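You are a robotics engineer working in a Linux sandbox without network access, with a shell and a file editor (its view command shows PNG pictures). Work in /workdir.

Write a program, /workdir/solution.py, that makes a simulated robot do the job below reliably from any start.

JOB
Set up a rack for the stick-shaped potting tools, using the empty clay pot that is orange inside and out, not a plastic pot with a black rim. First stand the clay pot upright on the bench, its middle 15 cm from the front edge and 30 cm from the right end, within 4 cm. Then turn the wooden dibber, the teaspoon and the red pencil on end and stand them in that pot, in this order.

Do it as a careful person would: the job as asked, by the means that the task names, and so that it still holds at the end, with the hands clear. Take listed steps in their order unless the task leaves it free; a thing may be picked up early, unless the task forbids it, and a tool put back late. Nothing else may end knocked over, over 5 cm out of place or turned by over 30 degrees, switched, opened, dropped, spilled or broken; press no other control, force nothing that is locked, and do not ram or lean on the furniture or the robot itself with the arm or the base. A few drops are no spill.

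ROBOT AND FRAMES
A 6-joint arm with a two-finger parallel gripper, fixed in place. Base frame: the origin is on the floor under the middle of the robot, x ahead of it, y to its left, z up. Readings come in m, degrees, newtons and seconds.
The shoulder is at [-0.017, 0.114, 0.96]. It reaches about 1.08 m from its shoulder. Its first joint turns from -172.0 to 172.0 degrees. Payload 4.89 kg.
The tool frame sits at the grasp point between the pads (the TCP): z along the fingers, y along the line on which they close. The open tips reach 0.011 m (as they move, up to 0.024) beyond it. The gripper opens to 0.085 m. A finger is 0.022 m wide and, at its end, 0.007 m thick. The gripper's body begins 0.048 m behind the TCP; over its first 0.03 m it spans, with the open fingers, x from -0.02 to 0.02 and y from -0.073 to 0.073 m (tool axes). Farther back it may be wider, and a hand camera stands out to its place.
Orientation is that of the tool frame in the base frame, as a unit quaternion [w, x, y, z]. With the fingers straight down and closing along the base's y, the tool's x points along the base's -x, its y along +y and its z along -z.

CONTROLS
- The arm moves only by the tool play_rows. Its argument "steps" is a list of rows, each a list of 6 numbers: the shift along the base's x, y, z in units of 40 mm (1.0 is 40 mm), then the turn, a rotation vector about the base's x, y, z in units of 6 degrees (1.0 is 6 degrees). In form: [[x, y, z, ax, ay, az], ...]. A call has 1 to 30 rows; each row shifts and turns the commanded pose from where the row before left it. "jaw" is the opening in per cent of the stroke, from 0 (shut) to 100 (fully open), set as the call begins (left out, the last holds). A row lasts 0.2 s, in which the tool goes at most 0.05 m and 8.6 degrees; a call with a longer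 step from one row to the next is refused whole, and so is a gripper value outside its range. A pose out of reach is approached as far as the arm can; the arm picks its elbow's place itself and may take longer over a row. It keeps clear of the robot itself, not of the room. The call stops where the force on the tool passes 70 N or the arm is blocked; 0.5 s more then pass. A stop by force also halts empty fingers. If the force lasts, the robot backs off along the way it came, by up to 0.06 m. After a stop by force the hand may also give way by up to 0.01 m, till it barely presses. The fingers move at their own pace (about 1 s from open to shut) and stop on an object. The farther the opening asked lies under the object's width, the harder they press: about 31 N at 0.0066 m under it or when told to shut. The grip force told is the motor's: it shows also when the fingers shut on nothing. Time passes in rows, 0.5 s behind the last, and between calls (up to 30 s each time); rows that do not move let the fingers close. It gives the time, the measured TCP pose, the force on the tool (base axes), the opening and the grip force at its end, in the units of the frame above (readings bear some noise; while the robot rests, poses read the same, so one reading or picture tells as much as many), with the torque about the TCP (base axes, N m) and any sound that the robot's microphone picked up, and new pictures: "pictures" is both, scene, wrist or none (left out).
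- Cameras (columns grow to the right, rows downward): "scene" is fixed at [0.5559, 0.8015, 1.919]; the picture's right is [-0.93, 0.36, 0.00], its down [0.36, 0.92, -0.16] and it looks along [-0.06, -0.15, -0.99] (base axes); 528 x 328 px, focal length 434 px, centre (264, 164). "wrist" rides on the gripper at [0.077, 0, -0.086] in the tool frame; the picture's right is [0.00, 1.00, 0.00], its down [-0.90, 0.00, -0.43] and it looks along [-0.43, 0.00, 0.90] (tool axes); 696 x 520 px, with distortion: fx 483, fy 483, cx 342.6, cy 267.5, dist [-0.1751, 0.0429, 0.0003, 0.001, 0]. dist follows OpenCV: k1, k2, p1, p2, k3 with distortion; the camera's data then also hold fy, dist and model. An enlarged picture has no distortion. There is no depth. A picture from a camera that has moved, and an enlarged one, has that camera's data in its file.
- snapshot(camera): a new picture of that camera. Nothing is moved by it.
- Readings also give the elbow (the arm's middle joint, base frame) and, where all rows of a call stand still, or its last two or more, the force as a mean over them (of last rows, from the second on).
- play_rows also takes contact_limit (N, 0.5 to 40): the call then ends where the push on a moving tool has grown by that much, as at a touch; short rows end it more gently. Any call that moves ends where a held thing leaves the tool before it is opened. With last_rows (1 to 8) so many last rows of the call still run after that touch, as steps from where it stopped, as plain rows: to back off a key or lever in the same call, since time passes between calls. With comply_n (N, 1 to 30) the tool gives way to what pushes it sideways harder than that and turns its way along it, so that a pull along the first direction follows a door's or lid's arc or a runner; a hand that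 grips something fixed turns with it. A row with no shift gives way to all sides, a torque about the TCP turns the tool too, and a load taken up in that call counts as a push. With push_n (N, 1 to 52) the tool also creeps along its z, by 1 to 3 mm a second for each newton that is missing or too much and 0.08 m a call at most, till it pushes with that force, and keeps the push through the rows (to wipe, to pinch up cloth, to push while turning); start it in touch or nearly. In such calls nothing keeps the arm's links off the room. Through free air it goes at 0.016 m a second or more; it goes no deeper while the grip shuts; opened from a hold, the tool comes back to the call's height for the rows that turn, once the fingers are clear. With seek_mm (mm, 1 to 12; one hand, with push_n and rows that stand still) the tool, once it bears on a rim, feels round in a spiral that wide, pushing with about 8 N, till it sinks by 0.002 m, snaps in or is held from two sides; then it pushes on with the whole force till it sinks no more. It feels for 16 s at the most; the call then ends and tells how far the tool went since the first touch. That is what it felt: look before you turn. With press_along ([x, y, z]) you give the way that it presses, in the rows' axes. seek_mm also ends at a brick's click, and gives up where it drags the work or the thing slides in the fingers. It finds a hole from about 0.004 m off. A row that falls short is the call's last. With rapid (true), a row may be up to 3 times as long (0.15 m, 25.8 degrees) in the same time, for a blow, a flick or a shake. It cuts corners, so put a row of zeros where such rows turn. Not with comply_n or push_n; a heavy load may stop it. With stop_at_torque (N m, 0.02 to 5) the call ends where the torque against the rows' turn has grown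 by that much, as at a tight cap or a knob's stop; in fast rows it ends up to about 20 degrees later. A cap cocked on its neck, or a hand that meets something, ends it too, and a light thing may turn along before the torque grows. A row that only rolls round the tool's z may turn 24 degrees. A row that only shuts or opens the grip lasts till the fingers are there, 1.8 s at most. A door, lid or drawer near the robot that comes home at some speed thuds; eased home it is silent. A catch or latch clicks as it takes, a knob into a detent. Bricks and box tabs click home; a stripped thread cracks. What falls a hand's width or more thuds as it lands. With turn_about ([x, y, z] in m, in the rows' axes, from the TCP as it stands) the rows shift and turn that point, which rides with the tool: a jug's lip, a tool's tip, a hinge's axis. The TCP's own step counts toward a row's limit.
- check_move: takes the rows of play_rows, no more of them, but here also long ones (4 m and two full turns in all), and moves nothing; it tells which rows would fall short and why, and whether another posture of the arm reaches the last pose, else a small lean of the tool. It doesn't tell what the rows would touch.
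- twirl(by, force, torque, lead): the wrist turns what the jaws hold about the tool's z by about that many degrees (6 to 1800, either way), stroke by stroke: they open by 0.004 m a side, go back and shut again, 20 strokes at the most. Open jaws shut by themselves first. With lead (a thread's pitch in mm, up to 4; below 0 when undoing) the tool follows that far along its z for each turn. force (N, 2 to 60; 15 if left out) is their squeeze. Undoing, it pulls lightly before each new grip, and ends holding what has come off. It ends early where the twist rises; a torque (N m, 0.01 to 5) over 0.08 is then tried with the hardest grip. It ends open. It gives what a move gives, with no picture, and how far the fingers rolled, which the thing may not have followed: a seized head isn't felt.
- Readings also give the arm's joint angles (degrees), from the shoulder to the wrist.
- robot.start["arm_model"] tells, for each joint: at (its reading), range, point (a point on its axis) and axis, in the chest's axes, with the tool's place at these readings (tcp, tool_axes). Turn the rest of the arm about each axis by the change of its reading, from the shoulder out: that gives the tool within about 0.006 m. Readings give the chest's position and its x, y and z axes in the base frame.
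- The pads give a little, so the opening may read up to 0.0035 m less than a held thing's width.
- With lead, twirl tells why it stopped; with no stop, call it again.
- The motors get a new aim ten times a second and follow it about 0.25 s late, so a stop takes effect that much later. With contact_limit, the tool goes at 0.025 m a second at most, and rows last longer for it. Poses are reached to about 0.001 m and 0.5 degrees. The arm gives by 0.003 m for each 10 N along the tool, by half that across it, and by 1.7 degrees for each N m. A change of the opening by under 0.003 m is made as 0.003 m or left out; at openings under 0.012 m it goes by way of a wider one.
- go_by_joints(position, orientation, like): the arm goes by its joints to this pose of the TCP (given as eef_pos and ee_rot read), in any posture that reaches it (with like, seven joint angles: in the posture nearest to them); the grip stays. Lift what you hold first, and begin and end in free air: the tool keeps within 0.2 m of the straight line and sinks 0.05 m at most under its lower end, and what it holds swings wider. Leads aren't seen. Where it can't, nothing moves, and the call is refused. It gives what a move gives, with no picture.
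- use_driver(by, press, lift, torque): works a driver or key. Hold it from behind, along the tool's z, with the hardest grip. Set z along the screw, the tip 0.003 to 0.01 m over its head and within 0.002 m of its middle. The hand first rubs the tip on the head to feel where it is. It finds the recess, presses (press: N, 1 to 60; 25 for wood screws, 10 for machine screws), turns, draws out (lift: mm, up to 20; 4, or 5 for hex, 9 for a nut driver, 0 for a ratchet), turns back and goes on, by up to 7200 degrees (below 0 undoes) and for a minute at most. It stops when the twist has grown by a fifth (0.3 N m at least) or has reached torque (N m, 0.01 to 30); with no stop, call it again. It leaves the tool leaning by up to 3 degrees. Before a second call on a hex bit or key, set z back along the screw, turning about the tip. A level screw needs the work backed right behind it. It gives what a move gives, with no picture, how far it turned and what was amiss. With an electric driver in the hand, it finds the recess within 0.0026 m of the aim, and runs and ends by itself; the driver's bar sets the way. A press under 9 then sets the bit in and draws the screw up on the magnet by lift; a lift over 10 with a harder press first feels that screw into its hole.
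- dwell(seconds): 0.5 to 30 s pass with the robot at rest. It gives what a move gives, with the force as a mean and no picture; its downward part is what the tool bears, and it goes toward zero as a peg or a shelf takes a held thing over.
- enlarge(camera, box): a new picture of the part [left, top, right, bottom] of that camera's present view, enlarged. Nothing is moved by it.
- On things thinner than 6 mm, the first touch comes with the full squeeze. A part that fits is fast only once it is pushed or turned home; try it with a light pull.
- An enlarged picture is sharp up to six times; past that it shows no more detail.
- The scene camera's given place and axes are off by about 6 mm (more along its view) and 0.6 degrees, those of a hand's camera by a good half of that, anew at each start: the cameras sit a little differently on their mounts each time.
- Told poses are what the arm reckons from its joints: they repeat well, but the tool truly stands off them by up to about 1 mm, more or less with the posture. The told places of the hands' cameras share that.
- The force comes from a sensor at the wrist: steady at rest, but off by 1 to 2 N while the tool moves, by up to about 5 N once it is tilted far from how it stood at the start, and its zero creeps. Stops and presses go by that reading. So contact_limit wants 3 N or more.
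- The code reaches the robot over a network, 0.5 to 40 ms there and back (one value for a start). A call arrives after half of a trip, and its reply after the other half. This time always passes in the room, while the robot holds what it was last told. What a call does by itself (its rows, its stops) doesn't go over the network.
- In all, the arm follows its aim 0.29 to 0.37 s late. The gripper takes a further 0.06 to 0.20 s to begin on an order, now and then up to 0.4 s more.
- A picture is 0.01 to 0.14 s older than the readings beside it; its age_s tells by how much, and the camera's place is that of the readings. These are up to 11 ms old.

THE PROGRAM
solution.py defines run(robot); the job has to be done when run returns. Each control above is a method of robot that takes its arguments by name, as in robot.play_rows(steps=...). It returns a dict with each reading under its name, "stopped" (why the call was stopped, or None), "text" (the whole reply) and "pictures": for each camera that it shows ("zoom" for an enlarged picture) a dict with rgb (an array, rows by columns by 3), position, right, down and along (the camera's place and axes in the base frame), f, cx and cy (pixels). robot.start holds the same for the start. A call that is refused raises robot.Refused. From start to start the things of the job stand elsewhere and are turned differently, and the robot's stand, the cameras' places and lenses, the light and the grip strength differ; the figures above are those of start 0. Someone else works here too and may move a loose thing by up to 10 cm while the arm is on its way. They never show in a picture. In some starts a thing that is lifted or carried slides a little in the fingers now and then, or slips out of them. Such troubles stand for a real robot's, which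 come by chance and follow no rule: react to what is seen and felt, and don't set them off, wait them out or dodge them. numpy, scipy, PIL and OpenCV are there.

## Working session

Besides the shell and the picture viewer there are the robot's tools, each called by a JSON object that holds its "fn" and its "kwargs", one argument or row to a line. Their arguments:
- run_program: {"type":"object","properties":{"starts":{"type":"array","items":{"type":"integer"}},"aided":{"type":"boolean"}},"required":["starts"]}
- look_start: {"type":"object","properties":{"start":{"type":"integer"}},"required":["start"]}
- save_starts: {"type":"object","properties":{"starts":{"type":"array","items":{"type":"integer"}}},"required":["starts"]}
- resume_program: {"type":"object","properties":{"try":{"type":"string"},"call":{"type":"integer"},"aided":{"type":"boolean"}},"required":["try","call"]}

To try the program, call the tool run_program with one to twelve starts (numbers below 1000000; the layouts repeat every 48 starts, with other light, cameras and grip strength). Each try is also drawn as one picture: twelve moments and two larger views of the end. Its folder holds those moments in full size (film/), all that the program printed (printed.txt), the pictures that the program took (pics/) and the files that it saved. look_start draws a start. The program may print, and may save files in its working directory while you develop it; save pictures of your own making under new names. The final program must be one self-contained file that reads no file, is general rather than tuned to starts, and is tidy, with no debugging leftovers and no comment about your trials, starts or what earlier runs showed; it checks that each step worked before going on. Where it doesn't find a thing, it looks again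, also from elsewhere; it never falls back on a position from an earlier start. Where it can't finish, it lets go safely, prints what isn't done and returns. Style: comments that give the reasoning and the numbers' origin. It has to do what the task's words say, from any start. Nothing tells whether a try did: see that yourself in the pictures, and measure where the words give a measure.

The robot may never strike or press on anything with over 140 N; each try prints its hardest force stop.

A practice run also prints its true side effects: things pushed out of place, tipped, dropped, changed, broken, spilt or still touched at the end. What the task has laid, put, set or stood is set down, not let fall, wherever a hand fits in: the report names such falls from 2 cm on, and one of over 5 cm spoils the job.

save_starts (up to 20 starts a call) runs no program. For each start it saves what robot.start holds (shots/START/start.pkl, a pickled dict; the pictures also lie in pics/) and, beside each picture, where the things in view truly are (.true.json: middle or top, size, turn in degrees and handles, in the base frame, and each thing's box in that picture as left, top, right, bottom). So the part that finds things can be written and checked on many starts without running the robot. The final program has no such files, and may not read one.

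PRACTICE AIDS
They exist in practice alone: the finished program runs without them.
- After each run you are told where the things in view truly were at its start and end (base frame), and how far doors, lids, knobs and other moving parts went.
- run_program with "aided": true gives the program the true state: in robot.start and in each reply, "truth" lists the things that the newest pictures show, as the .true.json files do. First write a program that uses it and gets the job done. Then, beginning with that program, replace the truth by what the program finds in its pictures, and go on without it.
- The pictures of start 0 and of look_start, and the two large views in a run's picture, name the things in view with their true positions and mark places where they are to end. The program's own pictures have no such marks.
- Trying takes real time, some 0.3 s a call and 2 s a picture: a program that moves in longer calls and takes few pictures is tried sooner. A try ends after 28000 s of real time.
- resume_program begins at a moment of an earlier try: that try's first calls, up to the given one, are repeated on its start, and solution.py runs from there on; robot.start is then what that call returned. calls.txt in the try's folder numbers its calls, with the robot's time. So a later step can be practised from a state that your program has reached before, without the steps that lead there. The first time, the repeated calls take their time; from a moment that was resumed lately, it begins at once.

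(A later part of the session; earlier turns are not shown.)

{"fn": "run_program", "kwargs": {
  "starts": [74,75,76,77,78,79,80,81,82,83,84,85]
}}

```text
start 74: the program ran to its end; ended at 292 s after 146 calls; force stops 0; side effects: none; picture: runs/031_start74/film.png
truly, at the start (base frame, m): clay pot middle [0.433, 0.727, 0.85], turned -84.0 degrees; potting bench top [0.219, 0.926, 0.8], turned -45.0 degrees; wooden dibber middle [0.291, 0.776, 0.81], turned -142.0 degrees; teaspoon middle [0.8, 0.38, 0.807], turned 38.0 degrees; pencil middle [0.252, 0.926, 0.804], turned 1.0 degrees
truly, at the end (base frame, m): clay pot middle [0.657, 0.514, 0.85], turned -84.0 degrees; potting bench top [0.219, 0.926, 0.8], turned -45.0 degrees; wooden dibber middle [0.672, 0.489, 0.874], turned 123.0 degrees; teaspoon middle [0.687, 0.538, 0.874], turned -146.0 degrees; pencil middle [0.653, 0.557, 0.889], turned -92.0 degrees; spray head middle [0.758, 0.781, 0.896], turned -45.0 degrees; mister nozzle middle [0.725, 0.813, 0.974], turned to 90.0 degrees (shut 0.0, open 90.0); mister trigger middle [0.731, 0.808, 0.933], turned to -0.0 degrees (shut 0.0, open 20.0); pot saucer middle [0.838, 0.612, 0.812], turned -45.0 degrees; plant mister middle [0.762, 0.776, 0.868], turned -45.0 degrees; plant label middle [0.562, 0.845, 0.804], turned -35.0 degrees; heated propagator plug middle [0.969, 0.481, 0.848], turned -45.0 degrees; propagator switch middle [0.837, 0.824, 0.834], turned to -12.0 degrees (shut -12.0, open 12.0)
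truly, parts that move: mister nozzle turns from 0 (shut) to 90 (open) degrees: 90 at the start, 90 to 90 on the way, 90 at the end; mister trigger turns from 0 (shut) to 20 (open) degrees: -0 at the start, -0 to -0 on the way, -0 at the end; propagator switch turns from -12 (shut) to 12 (open) degrees: -12 at the start, -12 to -12 on the way, -12 at the end; thermostat dial turns from -90 (shut) to 90 (open) degrees: -90 at the start, -90 to -90 on the way, -90 at the end; cloth drawer slides from 0 (shut) to 300 (open) mm: 0 at the start, 0 to 0 on the way, 0 at the end
Setback at 32 s: the clay pot is not where it was.
Setback at 81 s: stopped in row 6: the held thing left the tool; the commanded pose is now the measured one.
Setback at 196 s: stopped in row 6: the held thing left the tool; the commanded pose is now the measured one.
Setback at 217 s: stopped in row 6: the held thing left the tool; the commanded pose is now the measured one.
Setback at 240 s: stopped in row 16: the held thing left the tool; the commanded pose is now the measured one.
The clay pot is in its place, with the dibber, the teaspoon and the pencil in it.

start 75: the program ran to its end; ended at 192 s after 84 calls; force stops 0; side effects: none; picture: runs/031_start75/film.png
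truly, at the start (base frame, m): clay pot middle [0.57, 0.611, 0.85], turned 32.0 degrees; potting bench top [0.255, 0.891, 0.8], turned -45.0 degrees; wooden dibber middle [0.275, 0.909, 0.81], turned -130.0 degrees; teaspoon middle [0.824, 0.355, 0.807], turned -30.0 degrees; pencil middle [0.38, 0.677, 0.804], turned -11.0 degrees
truly, at the end (base frame, m): clay pot middle [0.695, 0.477, 0.85], turned 27.0 degrees; potting bench top [0.255, 0.891, 0.8], turned -45.0 degrees; wooden dibber middle [0.697, 0.51, 0.876], turned 91.0 degrees; teaspoon middle [0.731, 0.479, 0.873], turned 173.0 degrees; pencil middle [0.728, 0.45, 0.89], turned 132.0 degrees; spray head middle [0.793, 0.745, 0.896], turned -45.0 degrees; pot saucer middle [0.873, 0.576, 0.812], turned -45.0 degrees; mister nozzle middle [0.761, 0.778, 0.974], turned to 90.0 degrees (shut 0.0, open 90.0); heated propagator plug middle [1.004, 0.445, 0.848], turned -45.0 degrees; mister trigger middle [0.766, 0.772, 0.933], turned to -0.0 degrees (shut 0.0, open 20.0); plant mister middle [0.798, 0.741, 0.868], turned -45.0 degrees; cloth drawer middle [0.673, 0.559, 0.689], slid to 0.0 (shut 0.0, open 0.3); heated propagator cord middle [1.011, 0.51, 0.812]
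truly, parts that move: mister nozzle turns from 0 (shut) to 90 (open) degrees: 90 at the start, 90 to 90 on the way, 90 at the end; mister trigger turns from 0 (shut) to 20 (open) degrees: -0 at the start, -0 to -0 on the way, -0 at the end; cloth drawer slides from 0 (shut) to 300 (open) mm: 0 at the start, 0 to 0 on the way, 0 at the end; propagator switch turns from -12 (shut) to 12 (open) degrees: -12 at the start, -12 to -12 on the way, -12 at the end; label drawer slides from 0 (shut) to 300 (open) mm: 0 at the start, 0 to 0 on the way, 0 at the end
The clay pot is in its place, with the dibber, the teaspoon and the pencil in it.

start 76: the program ran to its end; ended at 267 s after 121 calls; force stops 0; side effects: none; picture: runs/031_start76/film.png
truly, at the start (base frame, m): clay pot middle [0.682, 0.709, 0.85], turned -2.0 degrees; potting bench top [0.255, 0.962, 0.8], turned -45.0 degrees; wooden dibber middle [0.275, 0.931, 0.81], turned -41.0 degrees; teaspoon middle [0.893, 0.47, 0.807], turned 129.0 degrees; pencil middle [0.206, 0.886, 0.804], turned -16.0 degrees
truly, at the end (base frame, m): clay pot middle [0.69, 0.551, 0.85], turned 3.0 degrees; potting bench top [0.255, 0.962, 0.8], turned -45.0 degrees; wooden dibber middle [0.712, 0.527, 0.875], turned -49.0 degrees; teaspoon middle [0.725, 0.567, 0.874], turned -162.0 degrees; pencil middle [0.697, 0.594, 0.89], turned -107.0 degrees; spray head middle [0.793, 0.816, 0.896], turned -45.0 degrees; mister nozzle middle [0.761, 0.849, 0.974], turned to 90.0 degrees (shut 0.0, open 90.0); mister trigger middle [0.766, 0.843, 0.933], turned to -0.0 degrees (shut 0.0, open 20.0); pot saucer middle [0.873, 0.647, 0.812], turned -45.0 degrees; plant mister middle [0.798,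 0.812, 0.868], turned -45.0 degrees; cloth drawer middle [0.673, 0.63, 0.689], slid to 0.0 (shut 0.0, open 0.3); plant label middle [0.597, 0.881, 0.804], turned -35.0 degrees; duster middle [0.626, 0.679, 0.666], its own corners [[0.482, 0.672, 0.666], [0.627, 0.539, 0.667], [0.762, 0.684, 0.667], [0.617, 0.818, 0.667]], 100% lying open; heated propagator plug middle [1.004, 0.516, 0.848], turned -45.0 degrees
truly, parts that move: mister nozzle turns from 0 (shut) to 90 (open) degrees: 90 at the start, 90 to 90 on the way, 90 at the end; mister trigger turns from 0 (shut) to 20 (open) degrees: -0 at the start, -0 to -0 on the way, -0 at the end; propagator switch turns from -12 (shut) to 12 (open) degrees: -12 at the start, -12 to -12 on the way, -12 at the end; thermostat dial turns from -90 (shut) to 90 (open) degrees: -90 at the start, -90 to -90 on the way, -90 at the end; cloth drawer slides from 0 (shut) to 300 (open) mm: 0 at the start, 0 to 0 on the way, 0 at the end; right vent slider slides from 0 (shut) to 10 (open) mm: 0 at the start, 0 to 0 on the way, 0 at the end; propagator lid turns from 0 (shut) to 98 (open) degrees: -0 at the start, -0 to -0 on the way, -0 at the end; label drawer slides from 0 (shut) to 300 (open) mm: 0 at the start, 0 to 0 on the way, 0 at the end
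Setback at 187 s: the red pencil is not where it was.
The clay pot is in its place, with the dibber, the teaspoon and the pencil in it.

start 77: the program ran to its end; ended at 192 s after 83 calls; force stops 0; side effects: none; picture: runs/031_start77/film.png
truly, at the start (base frame, m): clay pot middle [0.527, 0.71, 0.85], turned 24.0 degrees; potting bench top [0.219, 0.926, 0.8], turned -45.0 degrees; wooden dibber middle [0.144, 0.897, 0.81], turned 59.0 degrees; teaspoon middle [0.741, 0.313, 0.807], turned -25.0 degrees; pencil middle [0.398, 0.824, 0.804], turned -34.0 degrees
truly, at the end (base frame, m): clay pot middle [0.659, 0.511, 0.85], turned 24.0 degrees; potting bench top [0.219, 0.926, 0.8], turned -45.0 degrees; wooden dibber middle [0.652, 0.541, 0.875], turned -81.0 degrees; teaspoon middle [0.697, 0.517, 0.874], turned -166.0 degrees; pencil middle [0.676, 0.491, 0.876], turned -44.0 degrees; spray head middle [0.758, 0.781, 0.896], turned -45.0 degrees; pot saucer middle [0.838, 0.612, 0.812], turned -45.0 degrees; heated propagator plug middle [0.969, 0.481, 0.848], turned -45.0 degrees; mister nozzle middle [0.725, 0.813, 0.974], turned to 90.0 degrees (shut 0.0, open 90.0); mister trigger middle [0.731, 0.808, 0.933], turned to -0.0 degrees (shut 0.0, open 20.0); plant mister middle [0.762, 0.777, 0.868], turned -45.0 degrees; heated propagator cord middle [0.976, 0.546, 0.812]; thermostat dial middle [0.995, 0.663, 0.842], turned to -90.0 degrees (shut -90.0, open 90.0)
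truly, parts that move: mister nozzle turns from 0 (shut) to 90 (open) degrees: 90 at the start, 90 to 90 on the way, 90 at the end; mister trigger turns from 0 (shut) to 20 (open) degrees: -0 at the start, -0 to -0 on the way, -0 at the end; thermostat dial turns from -90 (shut) to 90 (open) degrees: -90 at the start, -90 to -90 on the way, -90 at the end; cloth drawer slides from 0 (shut) to 300 (open) mm: 0 at the start, 0 to 0 on the way, 0 at the end
The clay pot is in its place, with the dibber, the teaspoon and the pencil in it.

start 78: the program ran to its end; ended at 327 s after 144 calls; force stops 0; side effects: none; picture: runs/031_start78/film.png
truly, at the start (base frame, m): clay pot middle [0.538, 0.677, 0.85], turned 173.0 degrees; potting bench top [0.255, 0.891, 0.8], turned -45.0 degrees; wooden dibber middle [0.391, 0.757, 0.81], turned -160.0 degrees; teaspoon middle [0.851, 0.409, 0.807], turned 153.0 degrees; pencil middle [0.262, 0.839, 0.804], turned -162.0 degrees
truly, at the end (base frame, m): clay pot middle [0.696, 0.478, 0.85], turned 175.0 degrees; potting bench top [0.255, 0.891, 0.8], turned -45.0 degrees; wooden dibber middle [0.712, 0.451, 0.875], turned 129.0 degrees; teaspoon middle [0.729, 0.492, 0.872], turned 158.0 degrees; pencil middle [0.685, 0.502, 0.876], turned 127.0 degrees; spray head middle [0.793, 0.745, 0.896], turned -45.0 degrees; pot saucer middle [0.873, 0.576, 0.812], turned -45.0 degrees; plant mister middle [0.798, 0.741, 0.868], turned -45.0 degrees; cloth drawer middle [0.673, 0.559, 0.689], slid to 0.0 (shut 0.0, open 0.3); heated propagator plug middle [1.004, 0.445, 0.848], turned -45.0 degrees; plant label middle [0.597, 0.81, 0.804], turned -35.0 degrees; duster middle [0.626, 0.609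, 0.666], its own corners [[0.482, 0.602, 0.666], [0.627, 0.468, 0.667], [0.762, 0.614, 0.667], [0.617, 0.747, 0.667]], 100% lying open; propagator switch middle [0.872, 0.788, 0.834], turned to -12.0 degrees (shut -12.0, open 12.0); heated propagator cord middle [1.011, 0.51, 0.812]
truly, parts that move: propagator switch turns from -12 (shut) to 12 (open) degrees: -12 at the start, -12 to -12 on the way, -12 at the end; thermostat dial turns from -90 (shut) to 90 (open) degrees: -90 at the start, -90 to -90 on the way, -90 at the end; propagator lid turns from 0 (shut) to 98 (open) degrees: -0 at the start, -0 to -0 on the way, -0 at the end; left vent slider slides from 0 (shut) to 10 (open) mm: 0 at the start, 0 to 0 on the way, 0 at the end; cloth drawer slides from 0 (shut) to 300 (open) mm: 0 at the start, 0 to 0 on the way, 0 at the end
Setback at 70 s: stopped in row 6: the held thing left the tool; the commanded pose is now the measured one.
Setback at 140 s: there is no room for the wooden dibber in the pot.
The clay pot is in its place, with the dibber, the teaspoon and the pencil in it.

start 79: the program ran to its end; ended at 233 s after 99 calls; force stops 0; side effects: none; picture: runs/031_start79/film.png
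truly, at the start (base frame, m): clay pot middle [0.575, 0.705, 0.85], turned -160.0 degrees; potting bench top [0.29, 0.926, 0.8], turned -45.0 degrees; wooden dibber middle [0.247, 0.89, 0.81], turned 93.0 degrees; teaspoon middle [0.786, 0.364, 0.807], turned -111.0 degrees; pencil middle [0.393, 0.699, 0.804], turned 143.0 degrees
truly, at the end (base frame, m): clay pot middle [0.737, 0.511, 0.85], turned -164.0 degrees; potting bench top [0.29, 0.926, 0.8], turned -45.0 degrees; wooden dibber middle [0.76, 0.489, 0.876], turned 139.0 degrees; teaspoon middle [0.765, 0.539, 0.874], turned -134.0 degrees; pencil middle [0.732, 0.536, 0.875], turned -81.0 degrees; spray head middle [0.828, 0.781, 0.896], turned -45.0 degrees; pot saucer middle [0.908, 0.612, 0.812], turned -45.0 degrees; mister nozzle middle [0.796, 0.813, 0.974], turned to 90.0 degrees (shut 0.0, open 90.0); mister trigger middle [0.801, 0.808, 0.933], turned to -0.0 degrees (shut 0.0, open 20.0); heated propagator plug middle [1.039, 0.481, 0.848], turned -45.0 degrees; plant mister middle [0.833, 0.777, 0.868], turned -45.0 degrees; cloth drawer middle [0.708, 0.595, 0.689], slid to 0.0 (shut 0.0, open 0.3); heated propagator cord middle [1.046, 0.546, 0.812]
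truly, parts that move: mister nozzle turns from 0 (shut) to 90 (open) degrees: 90 at the start, 90 to 90 on the way, 90 at the end; mister trigger turns from 0 (shut) to 20 (open) degrees: -0 at the start, -0 to -0 on the way, -0 at the end; cloth drawer slides from 0 (shut) to 300 (open) mm: 0 at the start, 0 to 0 on the way, 0 at the end; thermostat dial turns from -90 (shut) to 90 (open) degrees: -90 at the start, -90 to -90 on the way, -90 at the end; label drawer slides from 0 (shut) to 300 (open) mm: 0 at the start, 0 to 0 on the way, 0 at the end
The clay pot is in its place, with the dibber, the teaspoon and the pencil in it.

start 80: the program ran to its end; ended at 238 s after 108 calls; force stops 0; side effects: none; picture: runs/031_start80/film.png
truly, at the start (base frame, m): clay pot middle [0.723, 0.666, 0.85], turned -31.0 degrees; potting bench top [0.29, 0.926, 0.8], turned -45.0 degrees; wooden dibber middle [0.258, 1.024, 0.81], turned -49.0 degrees; teaspoon middle [0.788, 0.382, 0.807], turned 48.0 degrees; pencil middle [0.482, 0.771, 0.804], turned -169.0 degrees
truly, at the end (base frame, m): clay pot middle [0.73, 0.515, 0.85], turned -36.0 degrees; potting bench top [0.29, 0.926, 0.8], turned -45.0 degrees; wooden dibber middle [0.753, 0.492, 0.874], turned -22.0 degrees; teaspoon middle [0.759, 0.511, 0.867], turned 148.0 degrees; pencil middle [0.733, 0.557, 0.892], turned 92.0 degrees; spray head middle [0.829, 0.781, 0.896], turned -45.0 degrees; pot saucer middle [0.909, 0.612, 0.812], turned -45.0 degrees; mister nozzle middle [0.796, 0.813, 0.974], turned to 90.0 degrees (shut 0.0, open 90.0); heated propagator plug middle [1.039, 0.481, 0.848], turned -45.0 degrees; plant mister middle [0.833, 0.776, 0.868], turned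 -45.0 degrees; heated propagator cord middle [1.047, 0.546, 0.812]
truly, parts that move: mister nozzle turns from 0 (shut) to 90 (open) degrees: 90 at the start, 90 to 90 on the way, 90 at the end; propagator switch turns from -12 (shut) to 12 (open) degrees: -12 at the start, -12 to -12 on the way, -12 at the end; mister trigger turns from 0 (shut) to 20 (open) degrees: -0 at the start, -0 to -0 on the way, -0 at the end; propagator lid turns from 0 (shut) to 98 (open) degrees: -0 at the start, -0 to -0 on the way, -0 at the end; label drawer slides from 0 (shut) to 300 (open) mm: 0 at the start, 0 to 0 on the way, 0 at the end; cloth drawer slides from 0 (shut) to 300 (open) mm: 0 at the start, 0 to 0 on the way, 0 at the end; thermostat dial turns from -90 (shut) to 90 (open) degrees: -90 at the start, -90 to -90 on the way, -90 at the end
Setback at 40 s: the fingers did not shut on the clay pot.
Setback at 135 s: stopped in row 6: the held thing left the tool; the commanded pose is now the measured one.
The clay pot is in its place, with the dibber, the teaspoon and the pencil in it.

start 81: the program ran to its end; ended at 195 s after 82 calls; force stops 0; side effects: none; picture: runs/031_start81/film.png
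truly, at the start (base frame, m): clay pot middle [0.662, 0.584, 0.85], turned 43.0 degrees; potting bench top [0.325, 0.891, 0.8], turned -45.0 degrees; wooden dibber middle [0.297, 0.873, 0.81], turned 3.0 degrees; teaspoon middle [0.811, 0.35, 0.807], turned 84.0 degrees; pencil middle [0.499, 0.744, 0.804], turned 59.0 degrees
truly, at the end (base frame, m): clay pot middle [0.76, 0.477, 0.85], turned 48.0 degrees; potting bench top [0.325, 0.891, 0.8], turned -45.0 degrees; wooden dibber middle [0.751, 0.507, 0.875], turned -85.0 degrees; teaspoon middle [0.798, 0.476, 0.874], turned 179.0 degrees; pencil middle [0.763, 0.451, 0.876], turned 115.0 degrees; spray head middle [0.864, 0.746, 0.896], turned -45.0 degrees; mister trigger middle [0.837, 0.773, 0.933], turned to -0.0 degrees (shut 0.0, open 20.0); plant mister middle [0.868, 0.741, 0.868], turned -45.0 degrees; pot saucer middle [0.944, 0.577, 0.812], turned -45.0 degrees; cloth drawer middle [0.743, 0.56, 0.689], slid to 0.0 (shut 0.0, open 0.3); plant label middle [0.667, 0.81, 0.804], turned -35.0 degrees; duster middle [0.696, 0.609, 0.666], its own corners [[0.552, 0.602, 0.666], [0.697, 0.468, 0.667], [0.832, 0.614, 0.667], [0.688, 0.747, 0.667]], 100% lying open; heated propagator cord middle [1.082, 0.511, 0.812]
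truly, parts that move: cloth drawer slides from 0 (shut) to 300 (open) mm: 0 at the start, 0 to 0 on the way, 0 at the end; label drawer slides from 0 (shut) to 300 (open) mm: 0 at the start, 0 to 0 on the way, 0 at the end; propagator switch turns from -12 (shut) to 12 (open) degrees: -12 at the start, -12 to -12 on the way, -12 at the end; mister trigger turns from 0 (shut) to 20 (open) degrees: -0 at the start, -0 to -0 on the way, -0 at the end
The clay pot is in its place, with the dibber, the teaspoon and the pencil in it.

start 82: the program ran to its end; ended at 224 s after 98 calls; force stops 0; side effects: none; picture: runs/031_start82/film.png
truly, at the start (base frame, m): clay pot middle [0.653, 0.592, 0.85], turned 151.0 degrees; potting bench top [0.325, 0.891, 0.8], turned -45.0 degrees; wooden dibber middle [0.37, 0.868, 0.81], turned -175.0 degrees; teaspoon middle [0.879, 0.412, 0.807], turned -149.0 degrees; pencil middle [0.442, 0.743, 0.804], turned -6.0 degrees
truly, at the end (base frame, m): clay pot middle [0.764, 0.474, 0.85], turned 154.0 degrees; potting bench top [0.325, 0.891, 0.8], turned -45.0 degrees; wooden dibber middle [0.747, 0.501, 0.876], turned 117.0 degrees; teaspoon middle [0.795, 0.498, 0.874], turned -151.0 degrees; pencil middle [0.789, 0.461, 0.877], turned 176.0 degrees; spray head middle [0.864, 0.745, 0.896], turned -45.0 degrees; pot saucer middle [0.944, 0.576, 0.812], turned -45.0 degrees; plant mister middle [0.868, 0.741, 0.868], turned -45.0 degrees; duster middle [0.696, 0.609, 0.666], its own corners [[0.553, 0.602, 0.666], [0.698, 0.468, 0.667], [0.833, 0.614, 0.667], [0.688, 0.747, 0.667]], 100% lying open; plant label middle [0.668, 0.81, 0.804], turned -35.0 degrees
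truly, parts that move: cloth drawer slides from 0 (shut) to 300 (open) mm: 0 at the start, 0 to 0 on the way, 0 at the end; propagator switch turns from -12 (shut) to 12 (open) degrees: -12 at the start, -12 to -12 on the way, -12 at the end; label drawer slides from 0 (shut) to 300 (open) mm: 0 at the start, 0 to 0 on the way, 0 at the end; propagator lid turns from 0 (shut) to 98 (open) degrees: -0 at the start, -0 to -0 on the way, -0 at the end
The clay pot is in its place, with the dibber, the teaspoon and the pencil in it.

start 83: the program ran to its end; ended at 234 s after 108 calls; force stops 0; side effects: none; picture: runs/031_start83/film.png
truly, at the start (base frame, m): clay pot middle [0.61, 0.672, 0.85], turned 81.0 degrees; potting bench top [0.29, 0.926, 0.8], turned -45.0 degrees; wooden dibber middle [0.386, 0.899, 0.81], turned 80.0 degrees; teaspoon middle [0.907, 0.431, 0.807], turned 127.0 degrees; pencil middle [0.421, 0.748, 0.804], turned -179.0 degrees
truly, at the end (base frame, m): clay pot middle [0.726, 0.521, 0.85], turned 77.0 degrees; potting bench top [0.29, 0.926, 0.8], turned -45.0 degrees; wooden dibber middle [0.757, 0.512, 0.875], turned 165.0 degrees; teaspoon middle [0.733, 0.483, 0.874], turned 105.0 degrees; pencil middle [0.706, 0.484, 0.889], turned 77.0 degrees; spray head middle [0.829, 0.781, 0.896], turned -45.0 degrees; plant mister middle [0.833, 0.776, 0.868], turned -45.0 degrees; pot saucer middle [0.909, 0.612, 0.812], turned -45.0 degrees; plant label middle [0.632, 0.845, 0.804], turned -35.0 degrees; propagator switch middle [0.907, 0.824, 0.834], turned to -12.0 degrees (shut -12.0, open 12.0); heated propagator plug middle [1.039, 0.481, 0.848], turned -45.0 degrees
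truly, parts that move: propagator switch turns from -12 (shut) to 12 (open) degrees: -12 at the start, -12 to -12 on the way, -12 at the end; thermostat dial turns from -90 (shut) to 90 (open) degrees: -90 at the start, -90 to -90 on the way, -90 at the end; cloth drawer slides from 0 (shut) to 300 (open) mm: 0 at the start, 0 to 0 on the way, 0 at the end; propagator needle turns from -57 (shut) to 57 (open) degrees: -18.3 at the start, -18.3 to -18.3 on the way, -18.3 at the end
Setback at 39 s: the fingers did not shut on the clay pot.
The clay pot is in its place, with the dibber, the teaspoon and the pencil in it.

start 84: the program ran to its end; ended at 250 s after 107 calls; force stops 0; side effects: none; picture: runs/031_start84/film.png
truly, at the start (base frame, m): clay pot middle [0.583, 0.752, 0.85], turned -120.0 degrees; potting bench top [0.325, 0.891, 0.8], turned -45.0 degrees; wooden dibber middle [0.428, 0.846, 0.81], turned 90.0 degrees; teaspoon middle [0.888, 0.296, 0.807], turned -175.0 degrees; pencil middle [0.354, 0.782, 0.804], turned -30.0 degrees
truly, at the end (base frame, m): clay pot middle [0.772, 0.478, 0.85], turned -127.0 degrees; potting bench top [0.325, 0.891, 0.8], turned -45.0 degrees; wooden dibber middle [0.793, 0.454, 0.876], turned 134.0 degrees; teaspoon middle [0.797, 0.507, 0.873], turned -128.0 degrees; pencil middle [0.765, 0.503, 0.875], turned -81.0 degrees; spray head middle [0.864, 0.745, 0.896], turned -45.0 degrees; mister nozzle middle [0.832, 0.778, 0.974], turned to 90.0 degrees (shut 0.0, open 90.0); pot saucer middle [0.944, 0.576, 0.812], turned -45.0 degrees; plant mister middle [0.868, 0.741, 0.868], turned -45.0 degrees; heated propagator plug middle [1.075, 0.445, 0.848], turned -45.0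 degrees; plant label middle [0.668, 0.81, 0.804], turned -35.0 degrees; heated propagator cord middle [1.082, 0.51, 0.812]
truly, parts that move: mister nozzle turns from 0 (shut) to 90 (open) degrees: 90 at the start, 90 to 90 on the way, 90 at the end; cloth drawer slides from 0 (shut) to 300 (open) mm: 0 at the start, 0 to 0 on the way, 0 at the end; propagator switch turns from -12 (shut) to 12 (open) degrees: -12 at the start, -12 to -12 on the way, -12 at the end; label drawer slides from 0 (shut) to 300 (open) mm: 0 at the start, 0 to 0 on the way, 0 at the end; thermostat dial turns from -90 (shut) to 90 (open) degrees: -90 at the start, -90 to -90 on the way, -90 at the end
Setback at 108 s: the teaspoon is not where it was.
The clay pot is in its place, with the dibber, the teaspoon and the pencil in it.

start 85: the program ran to its end; ended at 190 s after 81 calls; force stops 0; side effects: none; picture: runs/031_start85/film.png
truly, at the start (base frame, m): clay pot middle [0.692, 0.643, 0.85], turned -155.0 degrees; potting bench top [0.325, 0.891, 0.8], turned -45.0 degrees; wooden dibber middle [0.327, 0.759, 0.81], turned -26.0 degrees; teaspoon middle [0.927, 0.366, 0.807], turned -40.0 degrees; pencil middle [0.384, 0.89, 0.804], turned -48.0 degrees
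truly, at the end (base frame, m): clay pot middle [0.764, 0.48, 0.85], turned -155.0 degrees; potting bench top [0.325, 0.891, 0.8], turned -45.0 degrees; wooden dibber middle [0.756, 0.511, 0.875], turned -63.0 degrees; teaspoon middle [0.801, 0.491, 0.874], turned -165.0 degrees; pencil middle [0.782, 0.462, 0.876], turned -47.0 degrees; spray head middle [0.864, 0.745, 0.896], turned -45.0 degrees; pot saucer middle [0.944, 0.576, 0.812], turned -45.0 degrees; heated propagator plug middle [1.075, 0.445, 0.848], turned -45.0 degrees; plant mister middle [0.868, 0.741, 0.868], turned -45.0 degrees; cloth drawer middle [0.743, 0.559, 0.689], slid to 0.0 (shut 0.0, open 0.3); heated propagator cord middle [1.082, 0.51, 0.812]; duster middle [0.696, 0.609, 0.666], its own corners [[0.553, 0.602, 0.666], [0.698, 0.468, 0.667], [0.833, 0.614, 0.667], [0.688, 0.747, 0.667]], 100% lying open
truly, parts that move: propagator switch turns from -12 (shut) to 12 (open) degrees: -12 at the start, -12 to -12 on the way, -12 at the end; cloth drawer slides from 0 (shut) to 300 (open) mm: 0 at the start, 0 to 0 on the way, 0 at the end
The clay pot is in its place, with the dibber, the teaspoon and the pencil in it.
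```

```bash
cd /workdir && md5sum solution.py tmp/final_candidate2.py && wc -l solution.py && ls && ls -d */ | head -50
```

```text
39e12cc26407c5ec187a71fc81667033  solution.py
39e12cc26407c5ec187a71fc81667033  tmp/final_candidate2.py
1521 solution.py
pics
runs
shots
solution.py
src
start0
tmp
pics/
runs/
shots/
src/
start0/
tmp/
```

```bash
cd /workdir && sed -n 1,330p solution.py
```

```text
"""Stand the clay pot in its place, then the dibber, the teaspoon and the pencil in it.

The hand camera finds the bench's corner and the things, by the steps in colour round their
outlines, and measures each again from close by before it is taken. The pot is carried by its rim.
A stick is pinched near one end, turned on end and lowered till its foot is felt on the pot's
floor. One that lies badly for this is first laid down better, and if it lies too close by the pot,
that is set aside meanwhile. The fingers' opening and a look into the pot tell whether a step has
worked. If not, the thing is looked for and taken again.
"""

import itertools

import cv2
import numpy as np
from scipy import ndimage, optimize
from scipy.spatial.transform import Rotation, Slerp

UP = np.array([0.0, 0.0, 1.0])


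# ---------------------------------------------------------------------------------------------
# Small geometry helpers. Lengths are in metres, angles in degrees; all take stacked arguments.
# ---------------------------------------------------------------------------------------------

def dot(a, b):
    return np.sum(a * b, axis=-1)


def norm(a):
    return np.linalg.norm(a, axis=-1)


def unit(a):
    return a / np.maximum(norm(a), 1e-9)[..., None]


def sin(angle):
    return np.sin(np.radians(angle))


def cos(angle):
    return np.cos(np.radians(angle))


def atan2(y, x):
    return np.degrees(np.arctan2(y, x))


def wrap(angle):
    return (angle + 180.0) % 360.0 - 180.0


def heading(angle):
    """The level unit vector at this angle from the base's x."""
    return np.stack([cos(angle), sin(angle), np.zeros(np.shape(angle))], axis=-1)


def mix(a, b, angle):
    """The unit vector a, turned by this angle toward the unit vector b square to it."""
    return a * cos(angle)[..., None] + b * sin(angle)[..., None]


def frame(y, z):
    """The rotation matrix with these y and z axes."""
    y, z = np.broadcast_arrays(y, z)
    return np.stack([np.cross(y, z), y, z], axis=-1)


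def apply(R, v):
    return np.einsum("...ij,...j->...i", R, v)


def combos(*choices):
    """Every combination of the choices, as one flat array for each."""
    return [a.ravel() for a in np.meshgrid(*choices, indexing="ij")]


def segment_distance(points, a, b):
    """Distance of points from the segment a-b, and the share of the way at which it is least."""
    share = np.clip(dot(points - a, b - a) / max(dot(b - a, b - a), 1e-12), 0.0, 1.0)
    return norm(points - a - share[..., None] * (b - a)), share


# ---------------------------------------------------------------------------------------------
# The arm and the hand
# ---------------------------------------------------------------------------------------------

STROKE = 0.085       # the gripper's full opening
PAD_HALF = 0.011     # half a finger's width


def tip_length(gap):
    """How far the fingertips reach beyond the TCP at an opening (felt against a flat top)."""
    return np.interp(gap, [0.017, 0.030, 0.047, 0.064, 0.085],
                     [0.0240, 0.0235, 0.0215, 0.0179, 0.0108])


def tip_depth(R, gap):
    """How far the lowest corner of the fingertips (0.007 thick) lies under the TCP."""
    return (-R[..., 2, 2] * tip_length(gap) + np.abs(R[..., 2, 0]) * PAD_HALF
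            + np.abs(R[..., 2, 1]) * (gap / 2 + 0.007))


def hand_balls(gap):
    """The hand as rows of (x, y, z, radius) in the tool frame: (the fingers, all the rest).

    The outline is read from enlarged pictures of the hand."""
    tip, half = tip_length(gap), gap / 2
    fingers, body = [], []
    for side in (-1, 1):
        for x in (-0.0075, 0.0, 0.0075):
            fingers.append((x, side * (half + 0.0035), tip - 0.0035, 0.0045))
        for x, back in itertools.product((-0.005, 0.005), (0.012, 0.022, 0.032)):
            fingers.append((x, side * (half + 0.0065), tip - back, 0.0075))
        body += [(0, side * (half + 0.010), tip - 0.044, 0.016),            # the linkage
                 (0, side * (half + 0.024), tip - 0.050, 0.015),
                 (0, side * (0.038 + 0.28 * gap), -0.045 - 0.15 * gap, 0.016),
                 (0, side * (0.052 + 0.16 * gap), -0.066 - 0.20 * gap, 0.016),
                 (0, side * (0.008 + 0.20 * gap), -0.045, 0.021),
                 (0, side * 0.018, -0.068, 0.024), (0, side * 0.022, -0.090, 0.024),  # the palm
                 (side * 0.020, 0, -0.113, 0.022), (0, side * 0.020, -0.113, 0.022)]
    body += [(0, 0, z, 0.043) for z in (-0.135, -0.17, -0.205)]             # the round neck
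    body += [(-0.038, 0, -0.092, 0.024), (-0.038, 0, -0.110, 0.024),        # a box on its back
             (0.083, 0, -0.098, 0.023), (0.055, 0, -0.110, 0.012)]          # camera and bracket
    return np.array(fingers), np.array(body)


class Arm:
    """Closed-form kinematics of the six joints, in the posture it starts in (elbow up)."""

    def __init__(self, start):
        model = start["arm_model"]
        point = np.array(model["point"]) + start["chest position"]
        tcp = np.array(model["tcp"]) + start["chest position"]
        left, along = np.array(model["axis"][1]), np.array(model["axis"][6])
        self.base = point[0]
        self.upper = norm(np.cross(point[3] - point[1], left))
        self.fore = norm(np.cross(point[4] - point[3], left))
        self.side = dot(point[5] - point[0], left)
        self.crank = norm(np.cross(point[6] - point[5], along))
        self.hand = dot(tcp - point[5], along)
        # Keep 3 degrees off the joints' ends, and away from a straight elbow and a straight
        # wrist, where small steps of the tool need large steps of the joints.
        ranges = np.delete(np.array(model["range"], float), 2, axis=0)
        self.low, self.high = ranges[:, 0] + 3, ranges[:, 1] - 3
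        self.low[2], self.low[4], self.high[4] = 9.0, 25.0, 155.0

    def chain(self, q):
        """Elbow, the three wrist housings, and the TCP's place and turn, at joint angles q."""
        q1, q2, q3, q4, q5, q6 = np.moveaxis(q, -1, 0)
        out, left = heading(q1), heading(q1 + 90)
        pitch = q4 - q2 - q3
        elbow = self.base + self.upper * mix(UP, out, q2)
        first = elbow + self.fore * mix(UP, out, q2 + q3)
        second = first + self.side * left
        crank = mix(out, UP, pitch)
        third = second + self.crank * crank
        z = mix(left, mix(-UP, out, pitch), q5)
        x = mix(-crank, np.cross(crank, z), q6)
        return elbow, first, second, third, third + self.hand * z, frame(np.cross(z, x), z)

    def pose(self, q):
        return self.chain(q)[4:]

    def joints(self, p, R):
        """The joint angles for a pose of the TCP, and whether the arm can take them."""
        z = R[..., 2]
        wrist = p - self.hand * z - self.base
        level = np.maximum(norm(wrist[..., :2]), self.side + 1e-6)
        q1 = atan2(wrist[..., 1], wrist[..., 0]) - np.degrees(np.arcsin(self.side / level))
        out, left = heading(q1), heading(q1 + 90)
        q5 = np.degrees(np.arccos(np.clip(dot(z, left), -1, 1)))
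        pitch = atan2(dot(z, out), -z[..., 2])
        crank = mix(out, UP, pitch)
        q6 = atan2(dot(R[..., 0], np.cross(crank, z)), -dot(R[..., 0], crank))
        ahead, high = dot(wrist - self.crank * crank, out), (wrist - self.crank * crank)[..., 2]
        bend = ((ahead ** 2 + high ** 2 - self.upper ** 2 - self.fore ** 2)
                / (2 * self.upper * self.fore))
        q3 = np.degrees(np.arccos(np.clip(bend, -1, 1)))
        q2 = atan2(ahead, high) - atan2(self.fore * sin(q3), self.upper + self.fore * cos(q3))
        q = np.stack([q1, q2, q3, pitch + q2 + q3, q5, q6], axis=-1)
        return q, np.all((q >= self.low) & (q <= self.high), axis=-1) & (np.abs(pitch) < 100)

    def balls(self, q, gap):
        """(centres, radii) of the balls that cover the fingers, and of those for the rest."""
        elbow, first, second, third, p, R = self.chain(q)
        fingers, body = hand_balls(gap)
        links = [third, third - 0.03 * R[..., 2], second, (first + second) / 2, first]
        links += [first + share * (elbow - first) for share in (0.15, 0.3, 0.45, 0.6, 0.8)]
        fingers_at, body_at = (p[..., None, :] + apply(R[..., None, :, :], part[:, :3])
                               for part in (fingers, body))
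        # The wrist housings and the forearm are some 0.09 m thick and end in caps.
        return ((fingers_at, fingers[:, 3]),
                (np.concatenate([body_at, np.stack(links, axis=-2)], axis=-2),
                 np.concatenate([body[:, 3], [0.055, 0.05, 0.065, 0.05, 0.065], [0.05] * 5])))


# ---------------------------------------------------------------------------------------------
# The bench and the things on it. Sizes are read from enlarged pictures of them.
# ---------------------------------------------------------------------------------------------

BENCH_HEIGHT = 0.80                    # by its make; every grasp and set-down feels for the top
GOAL_LEFT, GOAL_BACK = 0.30, 0.15      # the pot's place, from the right end and the front edge

POT = "clay pot"
POT_HEIGHT, POT_FLOOR = 0.100, 0.006
POT_OUTER, POT_INNER = 0.0555, 0.051   # radii of the rim
POT_FOOT = 0.036                       # radius of the foot
POT_LEAN = 4.0                         # of the collar, outward
# The middle of the pot's 0.005 m wall as (radius, height): the taper, the ledge, the collar.
POT_WALL = np.array([[0.0325, 0.004], [0.0455, 0.073], [0.0515, 0.076], [0.0528, 0.0975]])


class Bench:
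    """The bench top, by its front right corner and the way from the front edge to the back."""

    def __init__(self, corner, back):
        self.corner = np.array(corner, float)
        self.axes = np.array([np.cross(UP, back), back, UP])
        self.left, self.back, self.top = self.axes[0], self.axes[1], self.corner[2]

    def point(self, left, back, up=0.0):
        return self.corner + np.stack(np.broadcast_arrays(left, back, up), axis=-1) @ self.axes

    def local(self, points):
        """(left of the right end, back from the front edge, above the top) of the points."""
        return np.moveaxis((points - self.corner) @ self.axes.T, -1, 0)

    def under(self, point):
        return point - (point[2] - self.top) * UP

    def distance(self, points):
        """From the bench, taken to run on to the right and to carry handles 0.04 m in front."""
        _, back, up = self.local(points)
        return block_distance(-0.04 - back, up)

    def clutter_distance(self, points):
        """From the crowded back of the bench: tall things (a mister, plant pots) stand from
        0.36 m back, low ones (a saucer, a socket) from 0.29 m back near the right end."""
        left, back, up = self.local(points)
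        return np.minimum(block_distance(0.36 - back, up - 0.20),
                          block_distance(0.29 - back, up - 0.07, left - 0.33))


def block_distance(*beyond):
    """Signed distance from a block, given how far a point lies beyond each of its faces."""
    beyond = np.stack(beyond, axis=-1)
    return norm(np.maximum(beyond, 0)) + np.minimum(beyond.max(axis=-1), 0)


def pot_distance(points, pot):
    """From the wall of the pot whose foot's middle is at pot."""
    flat = np.stack([norm((points - pot)[..., :2]), (points - pot)[..., 2]], axis=-1)
    return np.min([segment_distance(flat, a, b)[0] for a, b in zip(POT_WALL, POT_WALL[1:])],
                  axis=0) - 0.0025


class Kind:
    """A kind of stick. Places along it count from its butt toward its point (or bowl).

    shape: rows of (place, half width, height of its middle as it lies), in mm.
    holds: rows of (place in mm, cost, least tilt of the fingers toward the far end) for holding
        it to stand it on that end. The pot is 94 mm deep, so that end is 100 mm away or more.
    grips: places in mm at which it may be held just to move it on the bench."""

    def __init__(self, name, thickness, shape, holds, grips):
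        self.name, self.thickness = name, thickness / 1000
        self.shape = np.array(shape, float).T / 1000
        self.holds = [(place / 1000, cost, tilt) for place, cost, tilt in holds]
        self.grips = np.array(grips) / 1000
        self.length = self.shape[0, -1]
        self.places = np.linspace(0, self.length, 21)
        self.radii = self.radius(self.places)

    def __str__(self):
        return self.name

    def radius(self, place):
        return np.interp(place, self.shape[0], self.shape[1])

    def height(self, place):
        return np.interp(place, self.shape[0], self.shape[2])


DIBBER = Kind("wooden dibber", 23,
              [(0, 6, 14), (3, 8, 14), (12, 11, 13), (30, 11.5, 12), (48, 11, 11),
               (56, 9, 10.5), (62, 8, 10), (70, 9, 10), (95, 8.3, 8.5), (111, 7.2, 7.2),
               (120, 6, 6.5), (130, 4, 6), (140, 2, 5)],
              holds=[(20, 0.0, -10), (30, 0.5, -10), (112, 2.0, -10)], grips=[28, 42, 80, 100])
# The spoon's flat handle rises from the bench, and only a tilted pad gets enough of its edge.
SPOON = Kind("teaspoon", 12,
             [(0, 3, 2), (3, 4.7, 1.5), (20, 4.5, 1.5), (50, 3.2, 6), (80, 1.8, 12), (88, 2, 13),
              (92, 7, 11), (100, 12.3, 10), (113, 14.5, 10), (128, 12, 10), (137, 6.5, 11),
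              (141, 1, 11)],
             holds=[(36, 0.0, 20), (42, 0.0, 10)], grips=[42, 60])
PENCIL = Kind("red pencil", 8, [(0, 3.7, 3.7), (158, 3.7, 3.7), (172, 0.8, 3.7)],
              holds=[(42, 0.2, -10), (56, 0.3, -10), (116, 0.2, -10), (130, 0.0, -10)],
              grips=[20, 50, 86, 120, 145])


class Stick:
    """A stick as a row of balls from its butt to its point."""

    def __init__(self, kind, line):
        self.kind, self.line = kind, line
        self.middle = line[len(line) // 2]
        self.yaw = atan2(*(line[-1] - line[0])[1::-1])

    @classmethod
    def lying(cls, kind, spot, yaw):
        """The stick whose middle lies over this spot of the bench top."""
        return cls(kind, lying_line(kind, spot, yaw))

    def distance(self, points):
        gap, share = segment_distance(points, self.line[0], self.line[-1])
        return gap - self.kind.radius(share * self.kind.length)


class Leaning(Stick):
    """A stick that leans on the pot's rim at a bearing. Its foot is not seen: it is where it was
    put, a little to that side, or it has slid across the floor. Both are kept clear of."""

    def __init__(self, kind, pot, bearing, point_down):
        order, out = slice(None, None, -1 if point_down else 1), heading(bearing)
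        at_rim = POT_INNER - np.interp(POT_HEIGHT, kind.places, kind.radii[order])
        lines = []
        for toward in (0.014, -0.024):
            foot = pot + toward * out + POT_FLOOR * UP
            up = unit(pot + at_rim * out + POT_HEIGHT * UP - foot)
            lines.append((foot + kind.places[:, None] * up)[order])
```

```bash
cd /workdir && ls runs | tail -15; ls runs/$(ls runs | tail -1)
```

```text
030_start5
030_start7
030_start9
031_start74
031_start75
031_start76
031_start77
031_start78
031_start79
031_start80
031_start81
031_start82
031_start83
031_start84
031_start85
calls.txt
film
film.png
pics
printed.txt
solution.py
```

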